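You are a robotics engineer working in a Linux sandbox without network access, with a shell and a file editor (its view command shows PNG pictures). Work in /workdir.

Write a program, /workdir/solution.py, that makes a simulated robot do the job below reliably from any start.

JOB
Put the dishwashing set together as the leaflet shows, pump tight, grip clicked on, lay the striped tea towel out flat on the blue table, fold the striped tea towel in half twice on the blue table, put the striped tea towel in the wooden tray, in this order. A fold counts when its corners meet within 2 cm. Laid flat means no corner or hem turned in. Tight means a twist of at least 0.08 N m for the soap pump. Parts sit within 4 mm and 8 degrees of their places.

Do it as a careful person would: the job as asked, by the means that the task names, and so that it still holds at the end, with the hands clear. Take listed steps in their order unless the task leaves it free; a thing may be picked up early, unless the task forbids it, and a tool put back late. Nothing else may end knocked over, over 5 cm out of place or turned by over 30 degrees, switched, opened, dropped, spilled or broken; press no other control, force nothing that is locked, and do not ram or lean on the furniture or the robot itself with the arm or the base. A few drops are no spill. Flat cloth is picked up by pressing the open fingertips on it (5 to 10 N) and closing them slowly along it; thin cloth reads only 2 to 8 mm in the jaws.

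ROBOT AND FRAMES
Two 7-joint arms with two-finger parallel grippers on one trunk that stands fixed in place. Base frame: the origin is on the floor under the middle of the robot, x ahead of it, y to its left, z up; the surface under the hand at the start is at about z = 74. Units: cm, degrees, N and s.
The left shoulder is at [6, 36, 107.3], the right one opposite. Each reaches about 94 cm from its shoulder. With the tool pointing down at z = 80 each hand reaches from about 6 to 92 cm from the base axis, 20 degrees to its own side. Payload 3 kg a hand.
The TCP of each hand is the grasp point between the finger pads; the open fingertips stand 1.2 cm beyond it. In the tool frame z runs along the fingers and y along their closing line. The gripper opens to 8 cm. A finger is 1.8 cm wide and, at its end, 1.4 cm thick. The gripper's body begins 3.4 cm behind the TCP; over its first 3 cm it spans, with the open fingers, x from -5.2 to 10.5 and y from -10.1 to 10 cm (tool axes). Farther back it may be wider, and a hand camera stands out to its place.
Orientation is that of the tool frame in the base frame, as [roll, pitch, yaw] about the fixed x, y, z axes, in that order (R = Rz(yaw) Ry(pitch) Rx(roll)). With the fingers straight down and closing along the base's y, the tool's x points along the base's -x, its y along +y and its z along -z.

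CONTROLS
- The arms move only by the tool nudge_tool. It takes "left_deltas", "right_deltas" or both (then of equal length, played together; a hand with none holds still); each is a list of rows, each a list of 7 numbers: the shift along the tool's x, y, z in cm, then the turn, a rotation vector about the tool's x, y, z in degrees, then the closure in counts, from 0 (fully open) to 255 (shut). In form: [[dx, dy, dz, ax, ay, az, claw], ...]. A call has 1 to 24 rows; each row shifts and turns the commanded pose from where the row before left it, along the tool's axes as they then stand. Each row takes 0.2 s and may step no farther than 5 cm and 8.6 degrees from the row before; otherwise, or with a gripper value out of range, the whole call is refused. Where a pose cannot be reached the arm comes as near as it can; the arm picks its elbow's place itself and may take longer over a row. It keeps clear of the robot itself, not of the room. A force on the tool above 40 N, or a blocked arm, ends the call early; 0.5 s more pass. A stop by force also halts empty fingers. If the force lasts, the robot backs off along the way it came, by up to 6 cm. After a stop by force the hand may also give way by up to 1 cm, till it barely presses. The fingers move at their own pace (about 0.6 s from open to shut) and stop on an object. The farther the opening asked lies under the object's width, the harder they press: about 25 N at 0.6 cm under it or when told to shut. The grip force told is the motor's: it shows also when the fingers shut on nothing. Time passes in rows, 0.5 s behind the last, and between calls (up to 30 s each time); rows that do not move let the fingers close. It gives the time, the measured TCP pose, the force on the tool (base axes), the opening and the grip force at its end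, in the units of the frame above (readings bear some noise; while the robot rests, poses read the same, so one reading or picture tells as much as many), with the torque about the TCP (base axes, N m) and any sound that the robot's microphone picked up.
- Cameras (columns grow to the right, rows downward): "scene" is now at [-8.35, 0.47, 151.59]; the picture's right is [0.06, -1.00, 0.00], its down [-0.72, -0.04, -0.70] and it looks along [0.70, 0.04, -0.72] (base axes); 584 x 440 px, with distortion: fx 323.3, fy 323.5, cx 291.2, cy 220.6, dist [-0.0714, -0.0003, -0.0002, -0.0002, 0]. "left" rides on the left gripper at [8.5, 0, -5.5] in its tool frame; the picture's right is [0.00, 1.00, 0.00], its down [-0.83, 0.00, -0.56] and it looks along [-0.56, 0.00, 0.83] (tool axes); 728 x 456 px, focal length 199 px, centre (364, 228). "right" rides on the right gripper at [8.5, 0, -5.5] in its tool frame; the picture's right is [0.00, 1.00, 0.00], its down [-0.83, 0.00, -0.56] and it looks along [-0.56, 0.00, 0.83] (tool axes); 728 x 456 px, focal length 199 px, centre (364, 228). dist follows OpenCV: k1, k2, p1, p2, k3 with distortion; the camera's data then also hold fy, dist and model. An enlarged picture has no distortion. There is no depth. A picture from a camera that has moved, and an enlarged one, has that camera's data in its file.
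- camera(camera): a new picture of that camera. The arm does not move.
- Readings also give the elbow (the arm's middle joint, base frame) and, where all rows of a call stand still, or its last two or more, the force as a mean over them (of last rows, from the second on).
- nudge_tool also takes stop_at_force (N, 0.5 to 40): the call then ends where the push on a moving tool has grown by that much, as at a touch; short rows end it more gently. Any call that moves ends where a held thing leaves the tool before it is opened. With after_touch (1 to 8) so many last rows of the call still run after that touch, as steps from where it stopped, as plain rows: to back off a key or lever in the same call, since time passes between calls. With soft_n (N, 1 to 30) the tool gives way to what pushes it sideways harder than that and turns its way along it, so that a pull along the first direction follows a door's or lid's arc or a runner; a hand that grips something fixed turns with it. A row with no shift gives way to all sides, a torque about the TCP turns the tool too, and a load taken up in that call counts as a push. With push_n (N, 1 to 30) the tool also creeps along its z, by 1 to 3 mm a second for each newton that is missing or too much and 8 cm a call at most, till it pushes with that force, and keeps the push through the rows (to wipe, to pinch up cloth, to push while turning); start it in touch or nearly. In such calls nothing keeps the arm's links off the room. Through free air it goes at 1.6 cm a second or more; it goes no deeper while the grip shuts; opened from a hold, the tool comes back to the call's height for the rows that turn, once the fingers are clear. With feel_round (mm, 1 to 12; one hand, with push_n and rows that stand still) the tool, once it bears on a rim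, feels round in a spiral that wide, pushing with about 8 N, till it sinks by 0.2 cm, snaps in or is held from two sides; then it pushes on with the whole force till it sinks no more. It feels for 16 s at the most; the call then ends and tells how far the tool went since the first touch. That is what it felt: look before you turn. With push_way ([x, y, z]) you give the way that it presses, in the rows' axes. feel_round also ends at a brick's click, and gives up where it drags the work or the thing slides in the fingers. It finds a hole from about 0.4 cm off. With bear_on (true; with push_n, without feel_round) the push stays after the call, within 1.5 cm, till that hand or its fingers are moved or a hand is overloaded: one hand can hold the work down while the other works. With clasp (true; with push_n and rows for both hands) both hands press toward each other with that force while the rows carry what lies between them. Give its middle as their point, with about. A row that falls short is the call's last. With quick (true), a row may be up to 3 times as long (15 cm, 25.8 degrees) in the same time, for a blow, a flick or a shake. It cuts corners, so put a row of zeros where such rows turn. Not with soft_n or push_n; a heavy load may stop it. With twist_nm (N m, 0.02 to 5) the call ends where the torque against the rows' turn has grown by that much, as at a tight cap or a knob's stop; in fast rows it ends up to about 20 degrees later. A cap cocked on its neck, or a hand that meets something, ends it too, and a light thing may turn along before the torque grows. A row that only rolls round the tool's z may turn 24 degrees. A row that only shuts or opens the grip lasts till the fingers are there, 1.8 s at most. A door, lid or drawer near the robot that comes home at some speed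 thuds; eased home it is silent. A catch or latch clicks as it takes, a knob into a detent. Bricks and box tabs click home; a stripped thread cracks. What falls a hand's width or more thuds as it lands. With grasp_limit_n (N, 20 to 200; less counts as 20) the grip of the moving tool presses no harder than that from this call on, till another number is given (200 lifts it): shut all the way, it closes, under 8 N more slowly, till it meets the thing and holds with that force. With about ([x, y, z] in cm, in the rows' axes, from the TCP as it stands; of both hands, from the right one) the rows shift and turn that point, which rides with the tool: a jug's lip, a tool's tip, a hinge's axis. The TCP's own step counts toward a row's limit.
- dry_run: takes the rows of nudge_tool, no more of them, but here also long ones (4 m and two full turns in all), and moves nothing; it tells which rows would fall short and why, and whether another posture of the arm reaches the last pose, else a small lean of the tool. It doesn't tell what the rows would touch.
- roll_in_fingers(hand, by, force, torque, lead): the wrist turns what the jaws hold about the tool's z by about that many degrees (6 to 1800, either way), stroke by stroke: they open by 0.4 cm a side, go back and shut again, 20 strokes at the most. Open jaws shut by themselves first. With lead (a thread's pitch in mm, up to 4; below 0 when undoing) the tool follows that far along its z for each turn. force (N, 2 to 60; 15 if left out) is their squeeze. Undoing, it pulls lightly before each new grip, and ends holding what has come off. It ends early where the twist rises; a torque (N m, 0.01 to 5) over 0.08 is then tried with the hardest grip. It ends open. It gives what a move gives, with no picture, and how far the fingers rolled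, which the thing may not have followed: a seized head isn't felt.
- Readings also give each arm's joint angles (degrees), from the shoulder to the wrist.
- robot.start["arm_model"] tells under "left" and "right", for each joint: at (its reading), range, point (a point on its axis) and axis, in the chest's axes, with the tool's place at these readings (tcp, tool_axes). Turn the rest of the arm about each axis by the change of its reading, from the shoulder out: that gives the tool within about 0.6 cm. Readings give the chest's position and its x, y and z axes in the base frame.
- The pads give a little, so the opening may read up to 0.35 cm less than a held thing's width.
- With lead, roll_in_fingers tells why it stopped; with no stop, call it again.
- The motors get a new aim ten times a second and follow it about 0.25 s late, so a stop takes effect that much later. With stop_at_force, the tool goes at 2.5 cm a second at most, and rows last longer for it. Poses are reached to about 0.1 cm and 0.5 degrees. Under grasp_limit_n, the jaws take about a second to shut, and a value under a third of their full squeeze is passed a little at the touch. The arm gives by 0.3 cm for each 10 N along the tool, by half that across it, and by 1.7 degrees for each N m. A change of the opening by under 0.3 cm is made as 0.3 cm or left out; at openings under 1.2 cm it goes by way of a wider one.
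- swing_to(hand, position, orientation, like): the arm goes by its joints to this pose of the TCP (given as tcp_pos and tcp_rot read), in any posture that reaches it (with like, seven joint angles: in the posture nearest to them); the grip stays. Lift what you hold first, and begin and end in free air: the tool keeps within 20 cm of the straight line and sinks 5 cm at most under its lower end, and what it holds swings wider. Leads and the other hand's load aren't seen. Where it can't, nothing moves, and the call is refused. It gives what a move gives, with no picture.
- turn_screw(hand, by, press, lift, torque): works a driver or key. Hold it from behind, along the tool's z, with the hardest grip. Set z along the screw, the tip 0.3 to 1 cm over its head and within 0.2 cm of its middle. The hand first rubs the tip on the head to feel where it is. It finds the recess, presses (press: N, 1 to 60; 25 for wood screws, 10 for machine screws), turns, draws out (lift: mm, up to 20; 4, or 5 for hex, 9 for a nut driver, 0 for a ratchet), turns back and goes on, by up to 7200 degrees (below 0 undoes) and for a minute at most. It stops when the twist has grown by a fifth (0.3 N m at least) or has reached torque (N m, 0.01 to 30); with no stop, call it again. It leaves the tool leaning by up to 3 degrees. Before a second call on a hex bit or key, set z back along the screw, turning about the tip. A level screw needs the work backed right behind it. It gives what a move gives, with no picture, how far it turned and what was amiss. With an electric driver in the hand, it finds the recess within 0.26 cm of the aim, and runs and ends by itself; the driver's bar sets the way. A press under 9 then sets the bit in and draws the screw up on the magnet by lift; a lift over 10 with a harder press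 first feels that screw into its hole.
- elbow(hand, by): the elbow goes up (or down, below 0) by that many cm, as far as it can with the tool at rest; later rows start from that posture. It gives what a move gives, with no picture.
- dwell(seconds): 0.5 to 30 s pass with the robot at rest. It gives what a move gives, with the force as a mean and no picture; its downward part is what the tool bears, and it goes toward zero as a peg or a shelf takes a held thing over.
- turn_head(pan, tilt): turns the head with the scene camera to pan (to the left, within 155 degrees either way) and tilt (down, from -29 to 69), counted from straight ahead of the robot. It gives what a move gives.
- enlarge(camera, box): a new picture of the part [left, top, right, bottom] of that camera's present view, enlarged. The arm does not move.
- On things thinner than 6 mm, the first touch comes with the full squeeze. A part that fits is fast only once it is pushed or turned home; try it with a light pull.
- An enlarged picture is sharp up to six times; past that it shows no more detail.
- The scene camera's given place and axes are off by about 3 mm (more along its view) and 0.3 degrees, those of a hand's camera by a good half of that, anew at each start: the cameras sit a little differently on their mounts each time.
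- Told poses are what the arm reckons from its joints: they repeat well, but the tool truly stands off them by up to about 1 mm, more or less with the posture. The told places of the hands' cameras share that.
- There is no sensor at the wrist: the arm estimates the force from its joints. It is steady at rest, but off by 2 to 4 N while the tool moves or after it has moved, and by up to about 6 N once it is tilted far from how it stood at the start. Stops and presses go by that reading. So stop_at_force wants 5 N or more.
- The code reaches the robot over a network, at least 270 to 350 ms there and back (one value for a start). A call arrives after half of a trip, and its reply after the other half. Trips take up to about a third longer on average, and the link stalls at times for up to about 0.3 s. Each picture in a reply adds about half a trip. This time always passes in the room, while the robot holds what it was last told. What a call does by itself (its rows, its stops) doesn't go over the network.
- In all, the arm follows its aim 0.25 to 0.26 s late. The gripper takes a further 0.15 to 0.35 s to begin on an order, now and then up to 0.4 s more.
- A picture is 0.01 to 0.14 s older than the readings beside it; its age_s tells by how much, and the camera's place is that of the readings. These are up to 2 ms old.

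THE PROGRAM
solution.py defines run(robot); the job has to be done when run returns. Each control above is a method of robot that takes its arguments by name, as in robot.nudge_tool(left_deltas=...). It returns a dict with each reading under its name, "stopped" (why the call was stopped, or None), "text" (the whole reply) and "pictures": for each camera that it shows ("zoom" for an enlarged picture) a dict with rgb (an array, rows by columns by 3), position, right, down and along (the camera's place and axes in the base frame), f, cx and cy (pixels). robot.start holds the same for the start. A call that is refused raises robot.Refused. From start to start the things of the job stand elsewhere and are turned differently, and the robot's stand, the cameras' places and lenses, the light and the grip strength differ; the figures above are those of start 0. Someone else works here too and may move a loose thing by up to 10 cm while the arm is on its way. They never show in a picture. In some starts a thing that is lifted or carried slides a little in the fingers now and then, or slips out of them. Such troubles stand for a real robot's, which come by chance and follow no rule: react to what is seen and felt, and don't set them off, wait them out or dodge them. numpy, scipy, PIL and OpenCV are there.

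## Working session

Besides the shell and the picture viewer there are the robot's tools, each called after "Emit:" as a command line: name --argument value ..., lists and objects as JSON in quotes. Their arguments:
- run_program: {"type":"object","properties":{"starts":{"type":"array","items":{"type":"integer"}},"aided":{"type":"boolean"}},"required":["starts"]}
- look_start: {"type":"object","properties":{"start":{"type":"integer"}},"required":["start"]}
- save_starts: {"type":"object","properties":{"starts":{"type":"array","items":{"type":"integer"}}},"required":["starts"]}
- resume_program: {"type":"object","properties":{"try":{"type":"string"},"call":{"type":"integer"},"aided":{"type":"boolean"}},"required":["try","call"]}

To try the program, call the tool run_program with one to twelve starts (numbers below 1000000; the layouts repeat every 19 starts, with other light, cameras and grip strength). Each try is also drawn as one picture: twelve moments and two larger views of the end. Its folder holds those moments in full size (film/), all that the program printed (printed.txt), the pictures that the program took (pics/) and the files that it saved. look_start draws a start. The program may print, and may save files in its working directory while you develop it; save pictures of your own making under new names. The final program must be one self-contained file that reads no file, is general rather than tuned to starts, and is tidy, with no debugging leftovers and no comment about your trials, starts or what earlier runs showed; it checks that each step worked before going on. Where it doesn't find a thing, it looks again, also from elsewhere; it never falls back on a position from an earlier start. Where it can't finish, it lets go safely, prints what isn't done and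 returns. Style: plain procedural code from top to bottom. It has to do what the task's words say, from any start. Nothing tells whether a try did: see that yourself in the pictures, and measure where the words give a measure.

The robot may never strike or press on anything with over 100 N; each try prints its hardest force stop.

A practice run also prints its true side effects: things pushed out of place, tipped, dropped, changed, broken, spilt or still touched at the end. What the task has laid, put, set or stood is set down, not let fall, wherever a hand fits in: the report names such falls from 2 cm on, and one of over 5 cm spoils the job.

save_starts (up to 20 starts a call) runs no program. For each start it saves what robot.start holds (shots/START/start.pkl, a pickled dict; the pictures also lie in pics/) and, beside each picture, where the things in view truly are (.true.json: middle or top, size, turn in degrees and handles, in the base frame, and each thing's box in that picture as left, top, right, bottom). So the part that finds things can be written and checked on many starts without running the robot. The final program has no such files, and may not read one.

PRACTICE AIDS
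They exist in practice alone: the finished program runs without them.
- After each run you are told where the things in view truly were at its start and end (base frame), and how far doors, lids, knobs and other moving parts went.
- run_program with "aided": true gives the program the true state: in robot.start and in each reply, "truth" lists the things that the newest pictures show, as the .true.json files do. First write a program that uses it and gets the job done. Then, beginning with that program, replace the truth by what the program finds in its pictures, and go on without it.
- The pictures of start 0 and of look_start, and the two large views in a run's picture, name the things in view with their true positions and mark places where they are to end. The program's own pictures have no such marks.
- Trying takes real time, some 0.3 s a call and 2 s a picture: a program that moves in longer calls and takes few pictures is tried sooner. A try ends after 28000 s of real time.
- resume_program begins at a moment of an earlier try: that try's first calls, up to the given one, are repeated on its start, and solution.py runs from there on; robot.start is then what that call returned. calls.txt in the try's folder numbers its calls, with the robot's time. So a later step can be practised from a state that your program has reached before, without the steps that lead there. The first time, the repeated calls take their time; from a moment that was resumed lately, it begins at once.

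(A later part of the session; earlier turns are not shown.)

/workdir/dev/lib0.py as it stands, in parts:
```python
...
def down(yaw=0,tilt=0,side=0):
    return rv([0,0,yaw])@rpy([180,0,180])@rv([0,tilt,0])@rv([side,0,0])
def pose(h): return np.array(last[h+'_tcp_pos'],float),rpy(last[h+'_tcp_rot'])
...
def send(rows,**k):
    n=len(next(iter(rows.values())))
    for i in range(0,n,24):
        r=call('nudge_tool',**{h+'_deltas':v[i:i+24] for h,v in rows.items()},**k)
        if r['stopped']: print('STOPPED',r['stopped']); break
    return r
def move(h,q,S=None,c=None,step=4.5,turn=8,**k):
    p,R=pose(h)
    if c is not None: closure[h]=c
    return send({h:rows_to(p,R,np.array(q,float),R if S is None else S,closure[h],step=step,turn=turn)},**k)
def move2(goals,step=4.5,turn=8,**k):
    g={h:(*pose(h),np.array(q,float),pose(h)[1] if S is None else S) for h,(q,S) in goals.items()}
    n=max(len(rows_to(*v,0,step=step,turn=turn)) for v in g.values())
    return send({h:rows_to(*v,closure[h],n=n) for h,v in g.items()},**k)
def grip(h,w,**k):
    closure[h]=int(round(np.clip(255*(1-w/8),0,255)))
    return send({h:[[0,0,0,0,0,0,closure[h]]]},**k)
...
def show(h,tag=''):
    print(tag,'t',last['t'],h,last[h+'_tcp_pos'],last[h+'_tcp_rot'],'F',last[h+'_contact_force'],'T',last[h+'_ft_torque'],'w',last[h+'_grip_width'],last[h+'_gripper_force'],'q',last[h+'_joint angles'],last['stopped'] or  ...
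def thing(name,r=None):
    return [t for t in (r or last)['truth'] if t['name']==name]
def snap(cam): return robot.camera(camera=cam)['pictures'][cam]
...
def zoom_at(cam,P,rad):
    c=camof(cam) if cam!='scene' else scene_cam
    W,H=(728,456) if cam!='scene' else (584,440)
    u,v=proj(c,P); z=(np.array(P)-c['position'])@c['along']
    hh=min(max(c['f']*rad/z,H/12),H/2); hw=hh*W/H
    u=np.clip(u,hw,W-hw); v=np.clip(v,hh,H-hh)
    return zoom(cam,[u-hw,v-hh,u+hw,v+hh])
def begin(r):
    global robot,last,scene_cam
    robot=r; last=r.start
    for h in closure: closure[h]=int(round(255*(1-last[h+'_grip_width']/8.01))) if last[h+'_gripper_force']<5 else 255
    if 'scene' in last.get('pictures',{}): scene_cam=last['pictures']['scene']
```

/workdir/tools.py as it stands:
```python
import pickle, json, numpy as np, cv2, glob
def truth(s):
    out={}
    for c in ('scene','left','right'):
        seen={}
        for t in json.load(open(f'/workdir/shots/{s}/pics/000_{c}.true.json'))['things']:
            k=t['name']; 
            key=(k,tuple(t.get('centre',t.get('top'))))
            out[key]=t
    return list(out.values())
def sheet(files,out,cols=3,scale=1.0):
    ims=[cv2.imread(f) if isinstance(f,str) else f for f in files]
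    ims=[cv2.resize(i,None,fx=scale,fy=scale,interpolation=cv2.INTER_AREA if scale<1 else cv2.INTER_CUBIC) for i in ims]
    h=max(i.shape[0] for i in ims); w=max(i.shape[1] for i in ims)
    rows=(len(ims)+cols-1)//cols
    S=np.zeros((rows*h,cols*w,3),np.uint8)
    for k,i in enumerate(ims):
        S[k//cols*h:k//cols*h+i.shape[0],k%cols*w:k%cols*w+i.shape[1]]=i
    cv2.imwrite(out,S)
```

View /workdir/v.png

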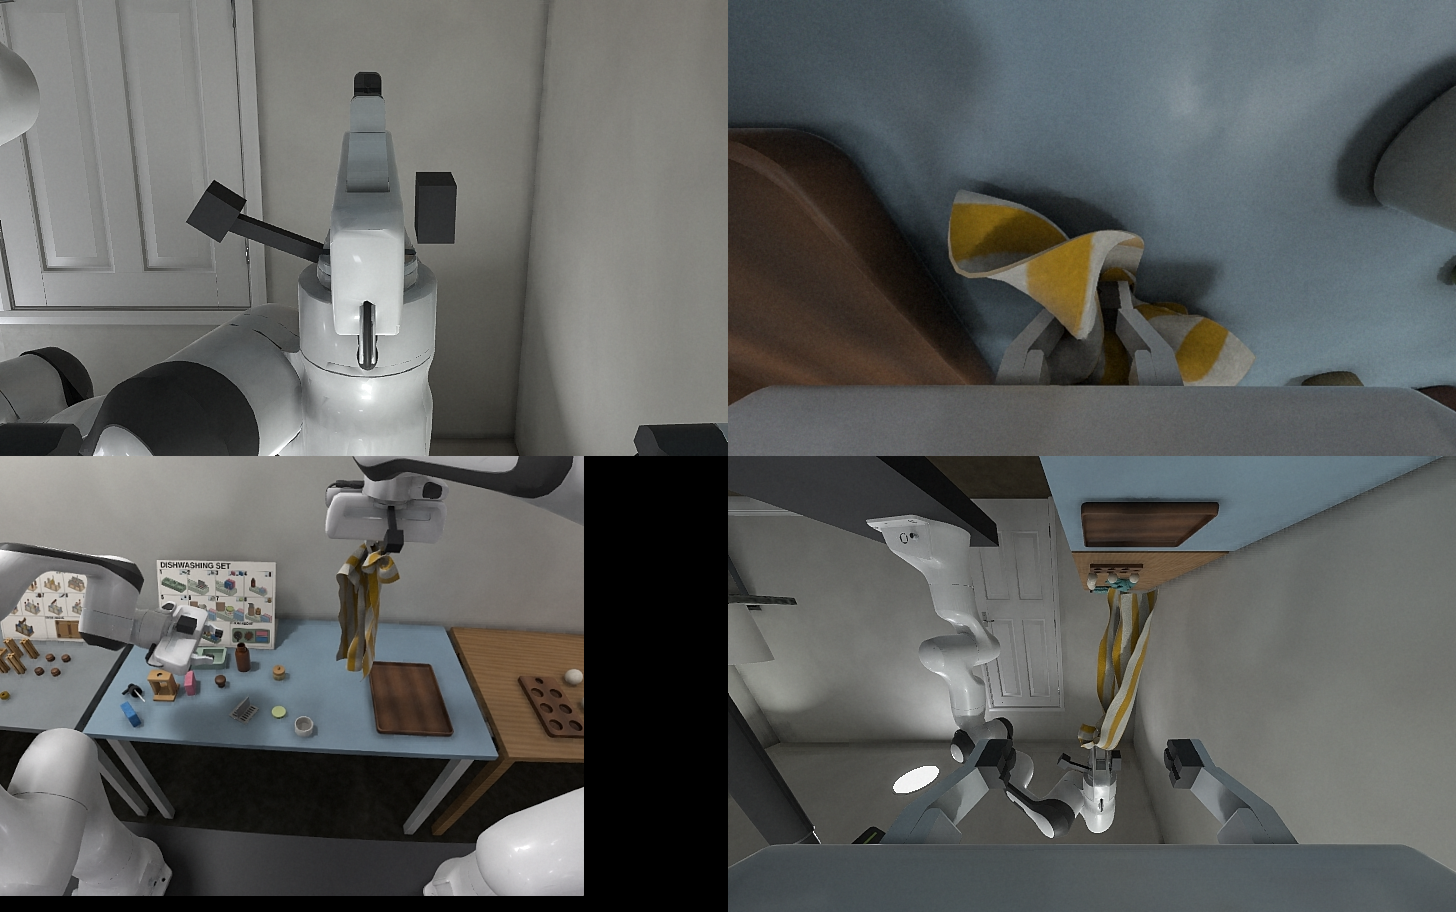

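```bash
cd /workdir
cat > dev/e3.py <<'E'
def tow(tag=''):
    t=thing('striped tea towel')
    if t: print(tag,'t',last['t'],'TOWEL',[v for k,v in t[0].items() if k in('own_corners','lies_open','top_z')],last['left_grip_width'],last['right_grip_width'])
    return np.array(t[0]['own_corners']) if t else None
def pinch(g,w=8,n=8,f=7,z0=84):
    c0=int(255*(1-w/8))
    for h in g: closure[h]=c0
    move2({h:([xy[0],xy[1],z0],down(yaw)) for h,(xy,yaw) in g.items()})
    move2({h:([xy[0],xy[1],76.0],down(yaw)) for h,(xy,yaw) in g.items()})
    send({h:[[0,0,0,0,0,0,c0]]*4+[[0,0,0,0,0,0,int(k)] for k in np.linspace(c0,255,n+1)[1:]] for h in g},push_n=f)
    for h in g: closure[h]=255; show(h,'pinch')
def run(r):
    begin(r)
    C=tow(); tr=np.array(thing('tray')[0]['top']); xf=tr[0]-19; y0=tr[1]-22
    grip('right',0); move('right',[tr[0],tr[1]-5,85],down(90)); move('right',[tr[0],tr[1]-5,76.2]); move('right',[tr[0],tr[1]-31.5,76.2],step=2.5); move('right',[tr[0],tr[1]-25,90],down(0))
    cen=np.array(thing('striped tea towel')[0]['centre'])
    d=cen[:2]-C[3][:2]; P=C[3][:2]+d/np.linalg.norm(d)*5
    pinch({'right':(P,0)})
    move('right',[xf+16,y0+46,120]); C=tow('hang')
    L=120-C[:,2].min(); k=C[:,2].argmin()
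    move('right',[xf+16,y0+46,74+L]); move('right',[xf+16,y0+46-L*.8,74+L*.3],step=2.5)
    C=tow('tail'); A=C[k]; p=pose('right')[0]
    move('left',[A[0],A[1],92],down(0)); snap('left')
    d=p[:2]-A[:2]; d/=np.linalg.norm(d)
    pinch({'left':(A[:2]+d*3,-90)},w=6,n=6)
    snap('left')
    D=L-4
    yc=y0+32
    move2({'left':([xf+26,yc+D/2,101],down(-90)),'right':([xf+26,yc-D/2,101],down(0))}); tow('stretch'); snap('scene')
    move2({'left':([xf+26,yc+D/2,93],None),'right':([xf+26,yc-D/2,93],None)})
    move2({'left':([xf+6,yc+D/2,76.5],None),'right':([xf+6,yc-D/2,76.5],None)},step=2.5); tow('laid')
    closure['left']=closure['right']=0
    send({h:[[0,0,0,0,0,0,0]] for h in closure})
    move2({h:(pose(h)[0]+[0,0,10],None) for h in closure})
    move2({'left':([xf+8,yc+45,100],down(0)),'right':([xf+14,yc,105],down(0))}); tow('free'); snap('right')
E
cat dev/lib0.py dev/e3.py > solution.py
```

```text
(no output)
```

Emit:
run_program --starts '[4,7,14]' --aided true

```text
start 4: the program ran to its end; ended at 67 s after 25 calls; force stops 0; side effects: st tray was pushed out of place; picture: runs/006_start4/film.png
truly, at the start (base frame, cm): stoneware organizer middle [73.0, 41.1, 75.5], turned -92.0 degrees; drain insert middle [61.0, 30.7, 76.3], turned -87.0 degrees; scouring pad middle [50.8, 60.4, 76.5], turned 88.0 degrees; scouring pad middle [47.0, 33.0, 76.5], turned -153.0 degrees; amber soap bottle middle [62.7, 42.2, 79.1], turned 67.0 degrees; brush cup middle [52.2, 25.5, 75.4], turned -6.0 degrees; dish soap cake middle [73.2, 22.6, 74.6], turned -83.0 degrees; pot brush head middle [56.5, 15.4, 76.3], turned -155.0 degrees; soap pump middle [63.2, 55.7, 76.2], turned 96.0 degrees; pot brush grip middle [62.8, 21.9, 75.8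], turned -13.0 degrees; striped tea towel middle [61.0, 1.3, 76.7], its own corners [[62.8, 0.4, 75.8], [73.2, 4.6, 75.5], [57.4, 6.9, 78.6], [57.2, -7.7, 74.9]], 16% lying open; blue table top [69.9, 10.0, 74.0], turned -90.0 degrees; tray top [60.0, -27.0, 74.5], turned -90.0 degrees; pump stand middle [59.7, 50.4, 78.2], turned -92.0 degrees; wooden tray middle [60.0, -27.0, 75.1], turned -90.0 degrees
truly, at the end (base frame, cm): stoneware organizer middle [73.0, 41.1, 75.5], turned -92.0 degrees; drain insert middle [61.0, 30.7, 76.3], turned -87.0 degrees; scouring pad middle [50.8, 60.4, 76.5], turned 88.0 degrees; scouring pad middle [47.0, 33.0, 76.5], turned -153.0 degrees; amber soap bottle middle [62.7, 42.2, 79.1], turned 67.0 degrees; brush cup middle [52.2, 25.5, 75.4], turned -6.0 degrees; dish soap cake middle [73.2, 22.6, 74.6], turned -83.0 degrees; pot brush head middle [56.5, 15.4, 76.3], turned -155.0 degrees; soap pump middle [63.2, 55.7, 76.2], turned 96.0 degrees; pot brush grip middle [62.8, 21.9, 75.8], turned -13.0 degrees; striped tea towel middle [49.3, -22.4, 75.6], its own corners [[63.4, -12.5, 74.1], [49.3, -1.7, 74.1], [47.7, -23.6, 74.1], [45.9, -35.6, 77.4]], 31% lying open; blue table top [69.9, 10.0, 74.0], turned -90.0 degrees; tray top [60.1, -49.0, 74.5], turned -90.0 degrees; pump stand middle [59.7, 50.4, 78.2], turned -92.0 degrees; leaflet middle [88.7, 39.2, 87.3], turned -90.0 degrees; wooden tray middle [60.1, -49.0, 75.1], turned -90.0 degrees
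 t 0.0 TOWEL [82.1, [[62.8, 0.4, 75.8], [73.2, 4.6, 75.5], [57.4, 6.9, 78.6], [57.2, -7.7, 74.9]], 0.16] 7.99 7.99
pinch t 21.9 right [59.17, -3.0, 75.83] [179.9, 0.3, -180.0] F [-2.4, -0.7, 8.1] T [0.12, -0.26, 0.0] w 0.41 23.8 q [29.9, 41.6, 1.9, 108.0, -2.6, 30.1, 33.5]  []
hang t 24.8 TOWEL [123.3, [[52.8, -0.9, 91.1], [61.0, -2.5, 88.3], [55.3, 1.5, 114.8], [57.3, -5.4, 116.8]], 0.1] 7.99 0.41
tail t 30.0 TOWEL [87.1, [[53.0, -6.0, 76.5], [60.1, -4.0, 74.1], [55.4, -23.5, 79.1], [57.6, -31.0, 80.6]], 0.23] 7.99 0.41
pinch t 51.7 left [59.76, -7.06, 75.44] [-179.9, 0.4, 90.2] F [0.3, 2.4, 6.9] T [-0.18, 0.06, -0.07] w 0.38 9.0 q [17.6, 54.5, 24.5, 89.6, -29.4, 42.2, -34.8]  []
stretch t 54.2 TOWEL [104.6, [[62.1, -13.6, 78.0], [67.9, -1.0, 99.3], [65.3, -26.3, 95.9], [67.4, -33.0, 98.0]], 0.2] 0.35 0.41
laid t 58.9 TOWEL [80.2, [[63.4, -12.6, 74.1], [48.2, -0.7, 75.0], [47.8, -25.7, 74.1], [46.4, -33.1, 76.9]], 0.3] 0.35 0.41
free t 66.2 TOWEL [80.1, [[63.4, -12.5, 74.1], [49.3, -1.7, 74.1], [47.7, -23.6, 74.1], [45.9, -35.6, 77.4]], 0.31] 7.97 7.99

start 7: the program ran to its end; ended at 61 s after 25 calls; force stops 3, the hardest at 40 N; side effects: st tray was pushed out of place; picture: runs/006_start7/film.png
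truly, at the start (base frame, cm): stoneware organizer middle [62.0, 34.5, 75.5], turned -99.0 degrees; drain insert middle [37.5, 25.8, 76.3], turned -167.0 degrees; scouring pad middle [56.5, 55.7, 76.5], turned -74.0 degrees; scouring pad middle [58.3, 15.9, 76.5], turned 32.0 degrees; amber soap bottle middle [49.7, 24.2, 79.1], turned -96.0 degrees; brush cup middle [38.1, 50.3, 75.4], turned -94.0 degrees; dish soap cake middle [36.8, 14.7, 74.6], turned 103.0 degrees; pot brush head middle [36.1, 4.8, 76.3], turned 165.0 degrees; soap pump middle [43.8, 11.3, 76.2], turned -129.0 degrees; pot brush grip middle [61.1, 8.5, 75.8], turned 93.0 degrees; striped tea towel middle [50.8, -6.6, 76.8], its own corners [[52.8, -5.5, 74.9], [63.9, -2.9, 75.5], [50.9, -1.2, 78.5], [42.2, -15.3, 74.8]], 16% lying open; blue table top [59.9, 5.0, 74.0], turned -90.0 degrees; tray top [50.0, -32.0, 74.5], turned -90.0 degrees; pump stand middle [47.5, 44.0, 78.2], turned -90.0 degrees; leaflet middle [79.7, 34.6, 87.3], turned -91.0 degrees; wooden tray middle [50.0, -32.0, 75.1], turned -90.0 degrees
truly, at the end (base frame, cm): stoneware organizer middle [62.0, 34.5, 75.5], turned -99.0 degrees; drain insert middle [37.5, 25.8, 76.3], turned -167.0 degrees; scouring pad middle [56.5, 55.7, 76.5], turned -74.0 degrees; scouring pad middle [58.3, 15.9, 76.5], turned 32.0 degrees; amber soap bottle middle [49.7, 24.2, 79.1], turned -96.0 degrees; brush cup middle [38.1, 50.3, 75.4], turned -94.0 degrees; dish soap cake middle [36.8, 14.7, 74.6], turned 103.0 degrees; pot brush head middle [36.1, 4.8, 76.3], turned 165.0 degrees; soap pump middle [43.8, 11.3, 76.2], turned -129.0 degrees; pot brush grip middle [61.1, 8.5, 75.8], turned 93.0 degrees; striped tea towel middle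 [44.9, -32.6, 75.9], its own corners [[41.6, -25.0, 74.1], [56.8, -29.2, 74.1], [45.1, -32.1, 76.4], [35.3, -37.9, 74.1]], 25% lying open; blue table top [59.9, 5.0, 74.0], turned -90.0 degrees; tray top [50.0, -54.0, 74.5], turned -90.0 degrees; pump stand middle [47.5, 44.0, 78.2], turned -90.0 degrees; wooden tray middle [50.0, -54.0, 75.1], turned -90.0 degrees
 t 0.0 TOWEL [81.8, [[52.8, -5.5, 74.9], [63.9, -2.9, 75.5], [50.9, -1.2, 78.5], [42.2, -15.3, 74.8]], 0.16] 8.0 8.0
pinch t 24.0 right [45.87, -11.72, 75.97] [179.7, 0.1, -179.9] F [1.2, -0.9, 8.7] T [0.03, 0.29, -0.03] w 1.01 34.2 q [27.4, 25.8, 2.9, 141.2, -4.7, 12.9, 34.6]  []
hang t 26.8 TOWEL [123.1, [[38.7, -6.7, 93.7], [54.1, -13.3, 90.7], [49.6, -2.4, 113.9], [41.7, -11.0, 111.7]], 0.08] 8.0 0.47
tail t 31.9 TOWEL [86.2, [[40.7, -9.8, 74.6], [54.1, -15.9, 74.1], [51.2, -26.9, 76.3], [41.5, -34.4, 74.8]], 0.26] 8.0 0.47
STOPPED stopped in row 9 (left hand): the force on the tool passed its limit at 40 N (the readings are from after the stop) (hand on the other arm); the commanded pose is now the measured one
STOPPED stopped in row 3 (left hand): the force on the tool passed its limit at 40 N (the readings are from after the stop); the commanded pose is now the measured one
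pinch t 44.0 left [54.7, -18.12, 85.88] [-175.3, 0.4, 117.8] F [2.1, 3.0, 6.1] T [-0.48, 0.67, -0.04] w 0.0 28.0 q [25.6, 50.9, 29.1, 79.6, -21.3, 56.2, -4.7]  []
STOPPED stopped in row 3 (right hand): the force on the tool passed its limit at 40 N (the readings are from after the stop); the commanded pose is now the measured one
stretch t 45.8 TOWEL [87.1, [[39.2, -11.9, 74.5], [54.2, -16.8, 74.1], [51.6, -28.9, 76.1], [41.9, -34.7, 75.4]], 0.26] 0.0 0.47
laid t 50.9 TOWEL [80.6, [[41.6, -25.1, 74.1], [56.8, -29.2, 74.1], [45.3, -32.1, 76.4], [35.8, -38.3, 74.1]], 0.24] 0.0 0.47
free t 59.8 TOWEL [80.7, [[41.6, -25.0, 74.1], [56.8, -29.2, 74.1], [45.1, -32.1, 76.4], [35.3, -37.9, 74.1]], 0.25] 8.0 7.96

start 14: the program ran to its end; ended at 72 s after 25 calls; force stops 0; side effects: st tray was pushed out of place; picture: runs/006_start14/film.png
truly, at the start (base frame, cm): stoneware organizer middle [56.1, 29.3, 75.5], turned -90.0 degrees; drain insert middle [45.8, 24.2, 76.3], turned -170.0 degrees; scouring pad middle [36.7, 44.7, 76.5], turned -20.0 degrees; scouring pad middle [28.7, 37.6, 76.5], turned 82.0 degrees; amber soap bottle middle [42.7, 34.2, 79.1], turned -108.0 degrees; brush cup middle [32.9, 21.5, 75.4], turned -67.0 degrees; dish soap cake middle [53.9, 11.6, 74.6], turned -135.0 degrees; pot brush head middle [35.9, 5.1, 76.3], turned 169.0 degrees; soap pump middle [50.8, 52.6, 76.5], turned 174.0 degrees; pot brush grip middle [35.8, 38.2, 75.8], turned -178.0 degrees; striped tea towel middle [48.9, -5.9, 76.4], its own corners [[52.1, -7.8, 74.1], [61.3, -0.6, 76.2], [48.1, -2.8, 80.3], [37.9, -16.8, 74.1]], 18% lying open; blue table top [54.9, 5.0, 74.0], turned -90.0 degrees; tray top [45.0, -32.0, 74.5], turned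 -90.0 degrees; pump stand middle [51.1, 47.4, 78.2], turned -61.0 degrees; leaflet middle [72.8, 25.4, 87.3], turned -93.0 degrees; wooden tray middle [45.0, -32.0, 75.1], turned -90.0 degrees
truly, at the end (base frame, cm): stoneware organizer middle [56.1, 29.3, 75.5], turned -90.0 degrees; drain insert middle [45.8, 24.2, 76.3], turned -170.0 degrees; scouring pad middle [36.7, 44.7, 76.5], turned -20.0 degrees; scouring pad middle [28.7, 37.6, 76.5], turned 82.0 degrees; amber soap bottle middle [42.7, 34.2, 79.1], turned -108.0 degrees; brush cup middle [32.9, 21.5, 75.4], turned -67.0 degrees; dish soap cake middle [53.9, 11.6, 74.6], turned -135.0 degrees; pot brush head middle [35.9, 5.1, 76.3], turned 169.0 degrees; soap pump middle [50.8, 52.6, 76.5], turned 174.0 degrees; pot brush grip middle [35.8, 38.2, 75.8], turned -178.0 degrees; striped tea towel middle [36.1, -24.4, 75.3], its own corners [[38.7, -9.3, 74.2], [34.0, -3.1, 76.1], [31.8, -33.0, 76.0], [27.0, -44.2, 74.1]], 34% lying open; blue table top [54.9, 5.0, 74.0], turned -90.0 degrees; tray top [45.7, -55.7, 74.5], turned -86.0 degrees; pump stand middle [51.1, 47.4, 78.2], turned -61.0 degrees; leaflet middle [72.8, 25.4, 87.3], turned -93.0 degrees
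 t 0.0 TOWEL [81.3, [[52.1, -7.8, 74.1], [61.3, -0.6, 76.2], [48.1, -2.8, 80.3], [37.9, -16.8, 74.1]], 0.18] 8.0 8.0
pinch t 27.3 right [41.51, -13.3, 75.41] [-179.9, -0.3, 179.8] F [-2.4, -2.7, 6.8] T [0.21, -0.02, 0.11] w 0.46 37.7 q [45.6, 23.8, -8.4, 148.2, 22.1, 9.2, 16.2]  []
hang t 30.8 TOWEL [123.1, [[39.0, -7.3, 80.5], [49.3, -2.7, 80.0], [40.4, -0.5, 120.4], [38.9, -11.2, 119.7]], 0.08] 8.0 0.46
tail t 36.5 TOWEL [89.3, [[41.2, -6.4, 74.1], [51.7, -5.6, 74.1], [40.3, -32.6, 86.4], [39.0, -42.6, 85.8]], 0.36] 8.0 0.46
pinch t 54.8 left [50.91, -8.58, 75.46] [179.8, 0.3, 90.0] F [-0.6, 0.6, 7.5] T [-0.16, -0.12, 0.1] w 0.3 37.6 q [18.5, 47.8, 26.8, 104.4, -34.7, 35.9, -23.6]  []
stretch t 57.3 TOWEL [104.6, [[43.1, -10.8, 77.5], [52.2, -2.8, 100.9], [50.7, -33.1, 100.5], [48.9, -42.8, 100.8]], 0.31] 0.3 0.46
laid t 62.2 TOWEL [79.9, [[38.7, -9.3, 74.2], [32.1, -2.8, 76.8], [30.8, -35.7, 75.5], [28.5, -42.6, 76.0]], 0.3] 0.3 0.46
free t 71.1 TOWEL [79.7, [[38.7, -9.3, 74.2], [34.0, -3.1, 76.1], [31.8, -33.0, 76.0], [27.0, -44.2, 74.1]], 0.34] 8.0 7.95
```

```bash
cd /workdir; ls -l --time-style=full-iso runs; python3 -c "
from tools import *
sheet([f for d in sorted(glob.glob('runs/*'))[-3:] for f in sorted(glob.glob(d+'/pics/*.png'))[3:]],'v.png',4,.65)
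"
```

```text
total 28
drwxr-xr-x 4 agent agent 4096 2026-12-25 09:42:29.350654675 +0000 002_start0
drwxr-xr-x 4 agent agent 4096 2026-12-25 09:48:09.662667114 +0000 003_start0
drwxr-xr-x 4 agent agent 4096 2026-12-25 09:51:07.986673631 +0000 004_start0
drwxr-xr-x 4 agent agent 4096 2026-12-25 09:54:27.858680936 +0000 005_start0
drwxr-xr-x 4 agent agent 4096 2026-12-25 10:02:47.382699194 +0000 006_start14
drwxr-xr-x 4 agent agent 4096 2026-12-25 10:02:42.882699029 +0000 006_start4
drwxr-xr-x 4 agent agent 4096 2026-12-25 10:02:27.870698480 +0000 006_start7
```

View /workdir/v.png

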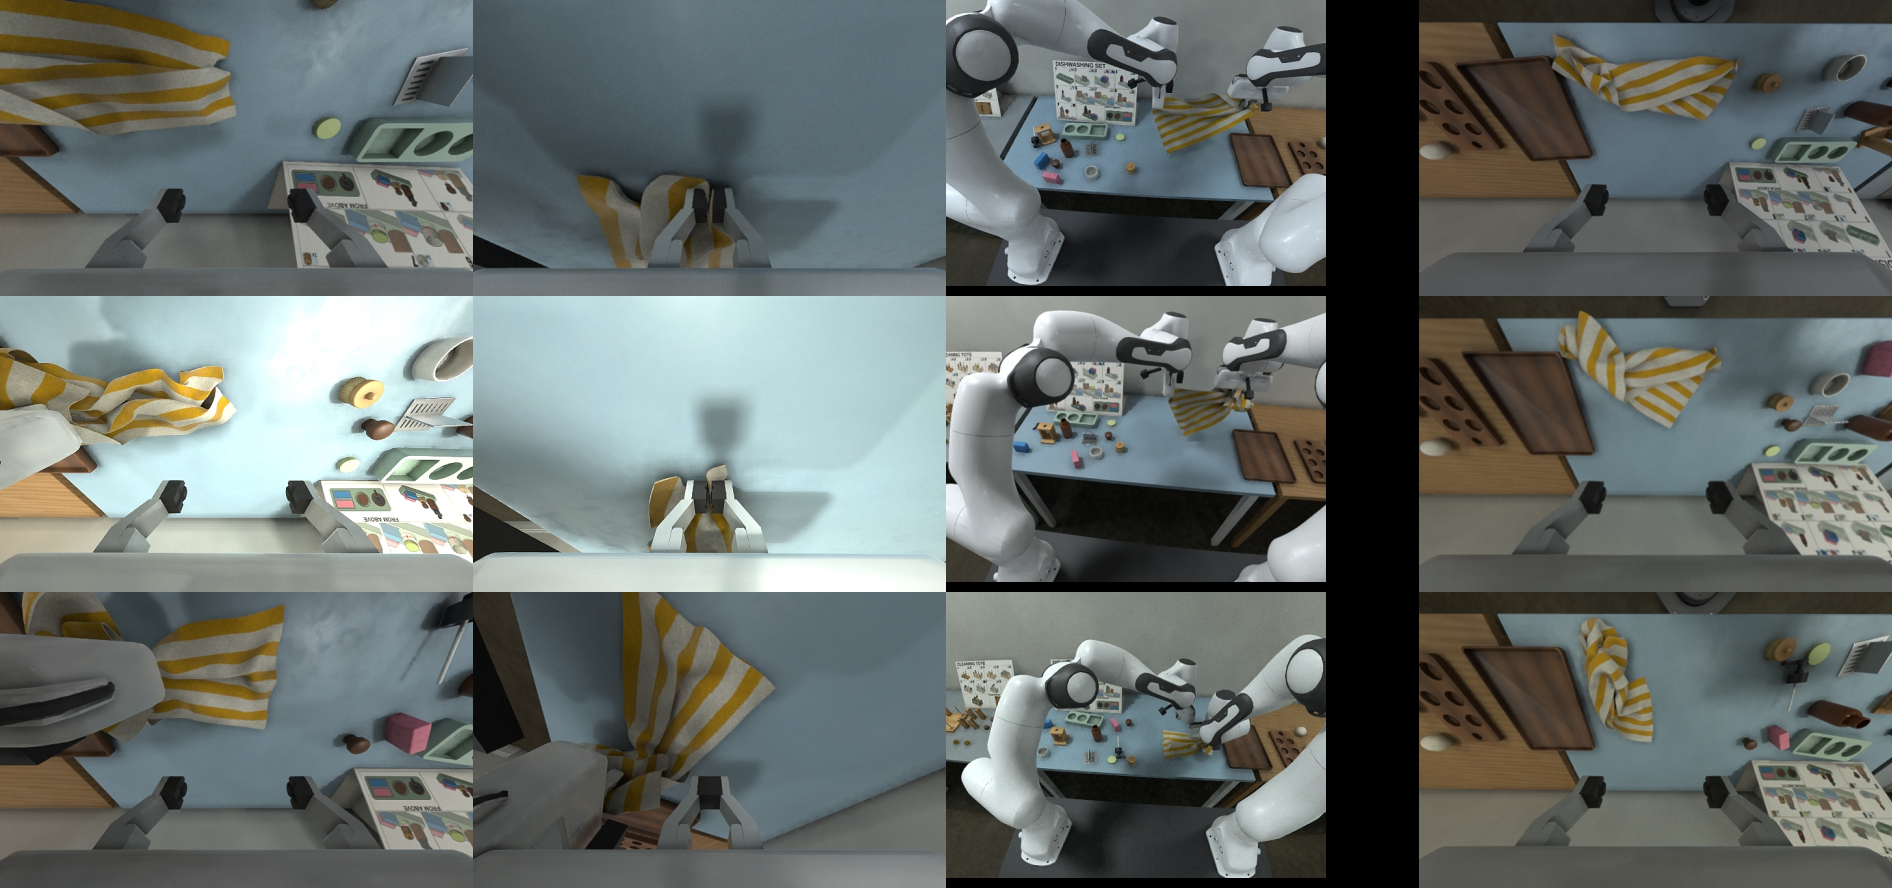

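```bash
cd /workdir
cat > dev/e3.py <<'E'
def tow(tag=''):
    t=thing('striped tea towel')
    if t: print(tag,last['t'],*[v for k,v in t[0].items() if k in('own_corners','lies_open','top_z')],last['left_grip_width'],last['right_grip_width'])
    return np.array(t[0]['own_corners']) if t else None
def pinch(g,w=8,n=8,f=7,z0=84):
    c0=int(255*(1-w/8))
    for h in g: closure[h]=c0
    move2({h:([xy[0],xy[1],z0],down(yaw)) for h,(xy,yaw) in g.items()})
    move2({h:([xy[0],xy[1],75.9],down(yaw)) for h,(xy,yaw) in g.items()})
    send({h:[[0,0,0,0,0,0,c0]]*3+[[0,0,0,0,0,0,int(k)] for k in np.linspace(c0,255,n+1)[1:]] for h in g},push_n=f)
    for h in g: closure[h]=255
def release(hs,w=5):
    for h in hs: closure[h]=int(255*(1-w/8))
    send({h:[[0,0,0,0,0,0,closure[h]]]+[[0,0,-3,0,0,0,closure[h]]]*3 for h in hs})
def unit(v): return v/np.linalg.norm(v)
def run(r):
    begin(r)
    C=tow(); tr=np.array(thing('tray')[0]['top']); xf=tr[0]-19; y0=tr[1]-30
    W=lambda u,v,z:[xf+u,y0+v,z]
    move2({'left':([48,22,103],down(-90,-75)),'right':([48,-12,103],down(90))})
    zoom_at('left',[48,-12,111],14)
    move('right',[48,-12,103],down(-60)); zoom_at('left',[48,-12,111],14)
    move('right',[48,-12,103],down(0))
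    move('left',[40,30,105],down(0))
    grip('right',0); move('right',[tr[0],tr[1]-5,85],down(90)); move('right',[tr[0],tr[1]-5,76.2]); move('right',[tr[0],tr[1]-39.5,76.2],step=2.5); move('right',[tr[0],tr[1]-35,90],down(0))
    cen=np.array(thing('striped tea towel')[0]['centre'])
    P=C[3][:2]+unit(cen[:2]-C[3][:2])*5
    pinch({'right':(P,0)},n=4)
    move('right',[P[0],P[1]-3,120]); move('right',W(14,50,124)); C=tow('hang')
    L=124-C[:,2].min(); k=C[:,2].argmin()
    move('right',W(14,50,74+L)); move('right',W(14,50-L*.9,80),step=3)
    release(['right']); move('right',W(14,5,100))
    C=tow('tail'); A=C[k]
    pinch({'left':(A[:2]+[0,-2.5],-90)},w=6,n=5)
    move('left',W(14,45,105)); move('left',W(14,20,126)); C=tow('hang2')
    move('left',W(14,20,122)); move('left',W(14,60,88),step=3); C=tow('tail2')
    c=C[(k+2)%4]; move('right',[c[0],c[1],92],down(0)); snap('right')
    pinch({'right':(c[:2]+[0,2.5],90)},w=6,n=5)
    move2({'left':(W(28,57,104),None),'right':(W(28,13,104),None)}); tow('diag'); snap('scene')
    move2({'left':(W(28,57,97),None),'right':(W(28,13,97),None)})
    move2({'left':(W(5,57,77),None),'right':(W(5,13,78),None)},step=2.5)
    release(['right']); move('right',W(15,25,98),down(0)); snap('right'); C=tow('laid')
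    d=C[3-k]; mid=C.mean(0)
    pinch({'right':(d[:2]+unit(mid[:2]-d[:2])*2.5,0)},w=6,n=5)
    move2({'left':(W(20,54,100),None),'right':(W(25,20,100),None)})
    move2({'left':(W(32,54,108),None),'right':(W(32,16,108),down(45))}); tow('edge'); snap('scene')
    move2({'left':(W(36,54,101),None),'right':(W(36,16,101),None)})
    move2({'left':(W(5,54,76),None),'right':(W(5,16,76),None)},step=2.5)
    release(['left','right'])
    move2({'left':(W(8,75,100),down(0)),'right':(W(14,35,105),down(0))}); tow('free'); snap('right')
E
cat dev/lib0.py dev/e3.py > solution.py
```

```text
(no output)
```

Emit:
run_program --starts '[4,7,14]' --aided true

```text
start 4: the program ran to its end; ended at 132 s after 50 calls; force stops 1, the hardest at 40 N; side effects: st tray was pushed out of place; picture: runs/007_start4/film.png
truly, at the start (base frame, cm): stoneware organizer middle [73.0, 41.1, 75.5], turned -92.0 degrees; drain insert middle [61.0, 30.7, 76.3], turned -87.0 degrees; scouring pad middle [50.8, 60.4, 76.5], turned 88.0 degrees; scouring pad middle [47.0, 33.0, 76.5], turned -153.0 degrees; amber soap bottle middle [62.7, 42.2, 79.1], turned 67.0 degrees; brush cup middle [52.2, 25.5, 75.4], turned -6.0 degrees; dish soap cake middle [73.2, 22.6, 74.6], turned -83.0 degrees; pot brush head middle [56.5, 15.4, 76.3], turned -155.0 degrees; soap pump middle [63.2, 55.7, 76.2], turned 96.0 degrees; pot brush grip middle [62.8, 21.9, 75.8], turned -13.0 degrees; striped tea towel middle [61.0, 1.3, 76.7], its own corners [[62.8, 0.4, 75.8], [73.2, 4.6, 75.5], [57.4, 6.9, 78.6], [57.2, -7.7, 74.9]], 16% lying open; blue table top [69.9, 10.0, 74.0], turned -90.0 degrees; tray top [60.0, -27.0, 74.5], turned -90.0 degrees; pump stand middle [59.7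, 50.4, 78.2], turned -92.0 degrees; wooden tray middle [60.0, -27.0, 75.1], turned -90.0 degrees
truly, at the end (base frame, cm): stoneware organizer middle [73.0, 41.1, 75.5], turned -92.0 degrees; drain insert middle [61.0, 30.7, 76.3], turned -87.0 degrees; scouring pad middle [50.8, 60.4, 76.5], turned 88.0 degrees; scouring pad middle [47.0, 33.0, 76.5], turned -153.0 degrees; amber soap bottle middle [62.7, 42.2, 79.1], turned 67.0 degrees; brush cup middle [52.2, 25.5, 75.4], turned -6.0 degrees; dish soap cake middle [73.2, 22.6, 74.6], turned -83.0 degrees; pot brush head middle [56.5, 15.4, 76.3], turned -155.0 degrees; soap pump middle [63.2, 55.7, 76.2], turned 96.0 degrees; pot brush grip middle [62.8, 21.9, 75.8], turned -13.0 degrees; striped tea towel middle [50.9, -42.0, 75.9], its own corners [[63.0, -40.4, 74.1], [53.1, -38.1, 74.1], [61.5, -40.3, 74.1], [61.8, -47.8, 74.7]], 24% lying open; blue table top [69.9, 10.0, 74.0], turned -90.0 degrees; tray top [60.2, -55.5, 74.5], turned -89.0 degrees; pump stand middle [59.7, 50.4, 78.2], turned -92.0 degrees
 0.0 82.1 [[62.8, 0.4, 75.8], [73.2, 4.6, 75.5], [57.4, 6.9, 78.6], [57.2, -7.7, 74.9]] 0.16 7.99 7.99
hang 45.9 127.3 [[47.9, -6.3, 95.7], [56.1, -4.8, 92.4], [53.4, -3.6, 117.9], [55.2, -8.6, 120.9]] 0.09 7.99 0.57
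tail 55.7 81.2 [[51.9, -10.7, 74.4], [60.0, -11.3, 74.1], [48.4, -37.2, 74.1], [59.7, -44.0, 74.7]] 0.29 7.99 5.02
hang2 69.3 81.2 [[55.4, -10.4, 74.9], [64.6, -12.0, 74.2], [48.4, -37.2, 74.1], [59.7, -44.0, 74.7]] 0.3 0.0 5.02
tail2 74.0 81.2 [[55.4, -10.4, 74.9], [64.6, -12.0, 74.2], [48.4, -37.2, 74.1], [59.7, -44.0, 74.7]] 0.3 0.0 5.02
diag 90.9 103.7 [[59.4, -37.6, 74.1], [68.4, -29.1, 74.2], [64.9, -45.7, 85.3], [72.0, -47.9, 93.0]] 0.14 0.0 0.22
laid 101.7 80.5 [[58.7, -36.9, 74.1], [68.9, -30.1, 74.6], [60.9, -44.1, 74.1], [53.7, -51.0, 74.6]] 0.25 0.0 5.05
STOPPED stopped in row 2 (right hand): the force on the tool passed its limit at 40 N (the readings are from after the stop); the commanded pose is now the measured one
edge 118.4 111.4 [[78.5, -38.2, 93.2], [70.4, -37.0, 93.9], [69.5, -40.5, 83.9], [70.8, -45.3, 84.9]] 0.14 0.0 0.43
free 131.4 80.2 [[63.0, -40.4, 74.1], [53.1, -38.1, 74.1], [61.5, -40.3, 74.1], [61.8, -47.8, 74.7]] 0.24 5.02 5.08

start 7: the program ran to its end; ended at 135 s after 50 calls; force stops 3, the hardest at 44 N; side effects: st tray was pushed out of place; picture: runs/007_start7/film.png
truly, at the start (base frame, cm): stoneware organizer middle [62.0, 34.5, 75.5], turned -99.0 degrees; drain insert middle [37.5, 25.8, 76.3], turned -167.0 degrees; scouring pad middle [56.5, 55.7, 76.5], turned -74.0 degrees; scouring pad middle [58.3, 15.9, 76.5], turned 32.0 degrees; amber soap bottle middle [49.7, 24.2, 79.1], turned -96.0 degrees; brush cup middle [38.1, 50.3, 75.4], turned -94.0 degrees; dish soap cake middle [36.8, 14.7, 74.6], turned 103.0 degrees; pot brush head middle [36.1, 4.8, 76.3], turned 165.0 degrees; soap pump middle [43.8, 11.3, 76.2], turned -129.0 degrees; pot brush grip middle [61.1, 8.5, 75.8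], turned 93.0 degrees; striped tea towel middle [50.8, -6.6, 76.8], its own corners [[52.8, -5.5, 74.9], [63.9, -2.9, 75.5], [50.9, -1.2, 78.5], [42.2, -15.3, 74.8]], 16% lying open; blue table top [59.9, 5.0, 74.0], turned -90.0 degrees; tray top [50.0, -32.0, 74.5], turned -90.0 degrees; pump stand middle [47.5, 44.0, 78.2], turned -90.0 degrees; leaflet middle [79.7, 34.6, 87.3], turned -91.0 degrees; wooden tray middle [50.0, -32.0, 75.1], turned -90.0 degrees
truly, at the end (base frame, cm): stoneware organizer middle [62.0, 34.5, 75.5], turned -99.0 degrees; drain insert middle [37.5, 25.8, 76.3], turned -167.0 degrees; scouring pad middle [56.5, 55.7, 76.5], turned -74.0 degrees; scouring pad middle [58.3, 15.9, 76.5], turned 32.0 degrees; amber soap bottle middle [49.7, 24.2, 79.1], turned -96.0 degrees; brush cup middle [38.1, 50.3, 75.4], turned -94.0 degrees; dish soap cake middle [36.8, 14.7, 74.6], turned 103.0 degrees; pot brush head middle [36.1, 4.8, 76.3], turned 165.0 degrees; soap pump middle [43.8, 11.3, 76.2], turned -129.0 degrees; pot brush grip middle [61.1, 8.5, 75.8], turned 93.0 degrees; striped tea towel middle [41.8, -25.9, 74.5], its own corners [[48.8, -0.2, 74.2], [45.9, -11.9, 74.2], [37.9, -47.9, 76.6], [58.8, -40.1, 74.1]], 63% lying open; blue table top [59.9, 5.0, 74.0], turned -90.0 degrees; tray top [50.0, -61.9, 74.5], turned -90.0 degrees; pump stand middle [47.5, 44.0, 78.2], turned -90.0 degrees
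 0.0 81.8 [[52.8, -5.5, 74.9], [63.9, -2.9, 75.5], [50.9, -1.2, 78.5], [42.2, -15.3, 74.8]] 0.16 8.0 8.0
hang 41.0 128.0 [[43.4, -3.9, 97.2], [55.8, -13.1, 96.0], [49.6, -7.6, 117.4], [41.3, -18.4, 118.9]] 0.1 8.0 0.51
tail 50.6 81.6 [[40.6, -15.3, 74.5], [55.3, -19.2, 74.1], [48.7, -30.1, 74.5], [40.8, -44.8, 74.1]] 0.28 8.0 4.99
hang2 68.7 114.9 [[44.6, -21.9, 95.4], [46.4, -22.9, 103.5], [48.7, -29.6, 75.4], [43.1, -25.9, 74.1]] 0.1 0.2 4.99
tail2 73.9 88.5 [[44.4, 0.4, 74.2], [47.3, 1.7, 77.5], [47.7, -29.0, 74.2], [42.2, -27.3, 74.1]] 0.29 0.2 4.99
STOPPED stopped in row 10 (right hand): the force on the tool passed its limit at 41 N (the readings are from after the stop); the commanded pose is now the measured one
diag 87.9 106.4 [[55.2, -16.6, 98.1], [58.3, -3.0, 93.0], [65.2, -35.3, 86.1], [57.5, -51.8, 96.6]] 0.22 0.2 0.23
STOPPED stopped in row 2 (left hand): the force on the tool passed its limit at 44 N (the readings are from after the stop); the commanded pose is now the measured one
STOPPED stopped in row 12 (left hand): the force on the tool passed its limit at 42 N (the readings are from after the stop); the commanded pose is now the measured one
laid 98.9 82.4 [[35.1, -14.0, 75.4], [45.4, -1.1, 74.1], [56.1, -33.8, 74.1], [35.2, -38.0, 74.1]] 0.41 0.2 5.03
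edge 121.5 108.3 [[66.8, -8.5, 89.4], [66.0, -10.2, 97.2], [64.1, -43.9, 104.5], [56.2, -39.0, 81.5]] 0.16 0.2 0.2
free 134.7 77.4 [[48.8, -0.2, 74.2], [45.9, -11.9, 74.2], [37.9, -47.9, 76.6], [58.8, -40.1, 74.1]] 0.63 4.99 4.99

start 14: the program ran to its end; ended at 121 s after 50 calls; force stops 1, the hardest at 40 N; side effects: st tray was pushed out of place; picture: runs/007_start14/film.png
truly, at the start (base frame, cm): stoneware organizer middle [56.1, 29.3, 75.5], turned -90.0 degrees; drain insert middle [45.8, 24.2, 76.3], turned -170.0 degrees; scouring pad middle [36.7, 44.7, 76.5], turned -20.0 degrees; scouring pad middle [28.7, 37.6, 76.5], turned 82.0 degrees; amber soap bottle middle [42.7, 34.2, 79.1], turned -108.0 degrees; brush cup middle [32.9, 21.5, 75.4], turned -67.0 degrees; dish soap cake middle [53.9, 11.6, 74.6], turned -135.0 degrees; pot brush head middle [35.9, 5.1, 76.3], turned 169.0 degrees; soap pump middle [50.8, 52.6, 76.5], turned 174.0 degrees; pot brush grip middle [35.8, 38.2, 75.8], turned -178.0 degrees; striped tea towel middle [48.9, -5.9, 76.4], its own corners [[52.1, -7.8, 74.1], [61.3, -0.6, 76.2], [48.1, -2.8, 80.3], [37.9, -16.8, 74.1]], 18% lying open; blue table top [54.9, 5.0, 74.0], turned -90.0 degrees; tray top [45.0, -32.0, 74.5], turned -90.0 degrees; pump stand middle [51.1, 47.4, 78.2], turned -61.0 degrees; leaflet middle [72.8, 25.4, 87.3], turned -93.0 degrees; wooden tray middle [45.0, -32.0, 75.1], turned -90.0 degrees
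truly, at the end (base frame, cm): stoneware organizer middle [56.1, 29.3, 75.5], turned -90.0 degrees; drain insert middle [45.8, 24.2, 76.3], turned -170.0 degrees; scouring pad middle [36.7, 44.7, 76.5], turned -20.0 degrees; scouring pad middle [28.7, 37.6, 76.5], turned 82.0 degrees; amber soap bottle middle [42.7, 34.2, 79.1], turned -108.0 degrees; brush cup middle [32.9, 21.5, 75.4], turned -67.0 degrees; dish soap cake middle [53.9, 11.6, 74.6], turned -135.0 degrees; pot brush head middle [35.9, 5.1, 76.3], turned 169.0 degrees; soap pump middle [50.8, 52.6, 76.5], turned 174.0 degrees; pot brush grip middle [35.8, 38.2, 75.8], turned -178.0 degrees; striped tea towel middle [54.7, -42.7, 75.3], its own corners [[43.0, -31.2, 74.1], [50.9, -27.3, 74.1], [58.9, -41.7, 74.4], [53.5, -47.8, 78.4]], 25% lying open; blue table top [54.9, 5.0, 74.0], turned -90.0 degrees; tray top [65.2, -54.5, 75.3], turned -45.0 degrees; leaflet middle [72.8, 25.4, 87.3], turned -93.0 degrees; pump stand middle [51.1, 47.4, 78.2], turned -61.0 degrees
 0.0 81.3 [[52.1, -7.8, 74.1], [61.3, -0.6, 76.2], [48.1, -2.8, 80.3], [37.9, -16.8, 74.1]] 0.18 8.0 8.0
hang 41.4 127.2 [[39.1, -8.4, 85.2], [45.8, -2.3, 85.8], [38.0, -9.7, 120.4], [37.6, -15.6, 122.4]] 0.08 8.0 0.43
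tail 51.1 80.5 [[41.0, -10.3, 74.1], [49.5, -9.7, 74.1], [38.5, -43.7, 74.2], [35.2, -54.1, 76.6]] 0.41 8.0 5.02
hang2 66.3 80.7 [[38.5, -11.3, 74.1], [48.2, -10.1, 74.1], [38.6, -43.7, 74.2], [35.3, -54.1, 76.6]] 0.41 0.0 5.02
tail2 71.2 80.7 [[38.5, -11.3, 74.1], [48.2, -10.1, 74.1], [38.6, -43.7, 74.2], [35.3, -54.1, 76.6]] 0.41 0.0 5.02
diag 83.8 79.4 [[39.0, -11.0, 74.1], [48.5, -10.5, 74.1], [35.5, -43.4, 74.2], [32.1, -54.0, 76.7]] 0.41 0.0 0.0
laid 98.0 79.4 [[39.0, -11.0, 74.1], [48.5, -10.5, 74.1], [35.5, -43.4, 74.2], [32.1, -54.0, 76.7]] 0.41 0.0 5.06
edge 110.8 111.5 [[42.9, -31.5, 74.1], [51.3, -27.3, 74.1], [59.1, -41.7, 82.7], [58.0, -44.9, 111.5]] 0.18 0.0 0.62
STOPPED stopped in row 4 (right hand): the force on the tool passed its limit at 40 N (the readings are from after the stop); the commanded pose is now the measured one
free 120.4 79.4 [[43.0, -31.2, 74.1], [50.9, -27.3, 74.1], [58.9, -41.7, 74.4], [53.5, -47.8, 78.4]] 0.25 5.02 5.06
```

```bash
cd /workdir; python3 -c "
from tools import *
sheet([f for d in sorted(glob.glob('runs/*'))[-3:] for f in sorted(glob.glob(d+'/pics/*.png'))[5:]],'v.png',5,.55)
sheet(sorted(glob.glob('runs/007_start7/pics/*.png'))[3:5],'v2.png',2,1)
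"
```

```text
(no output)
```

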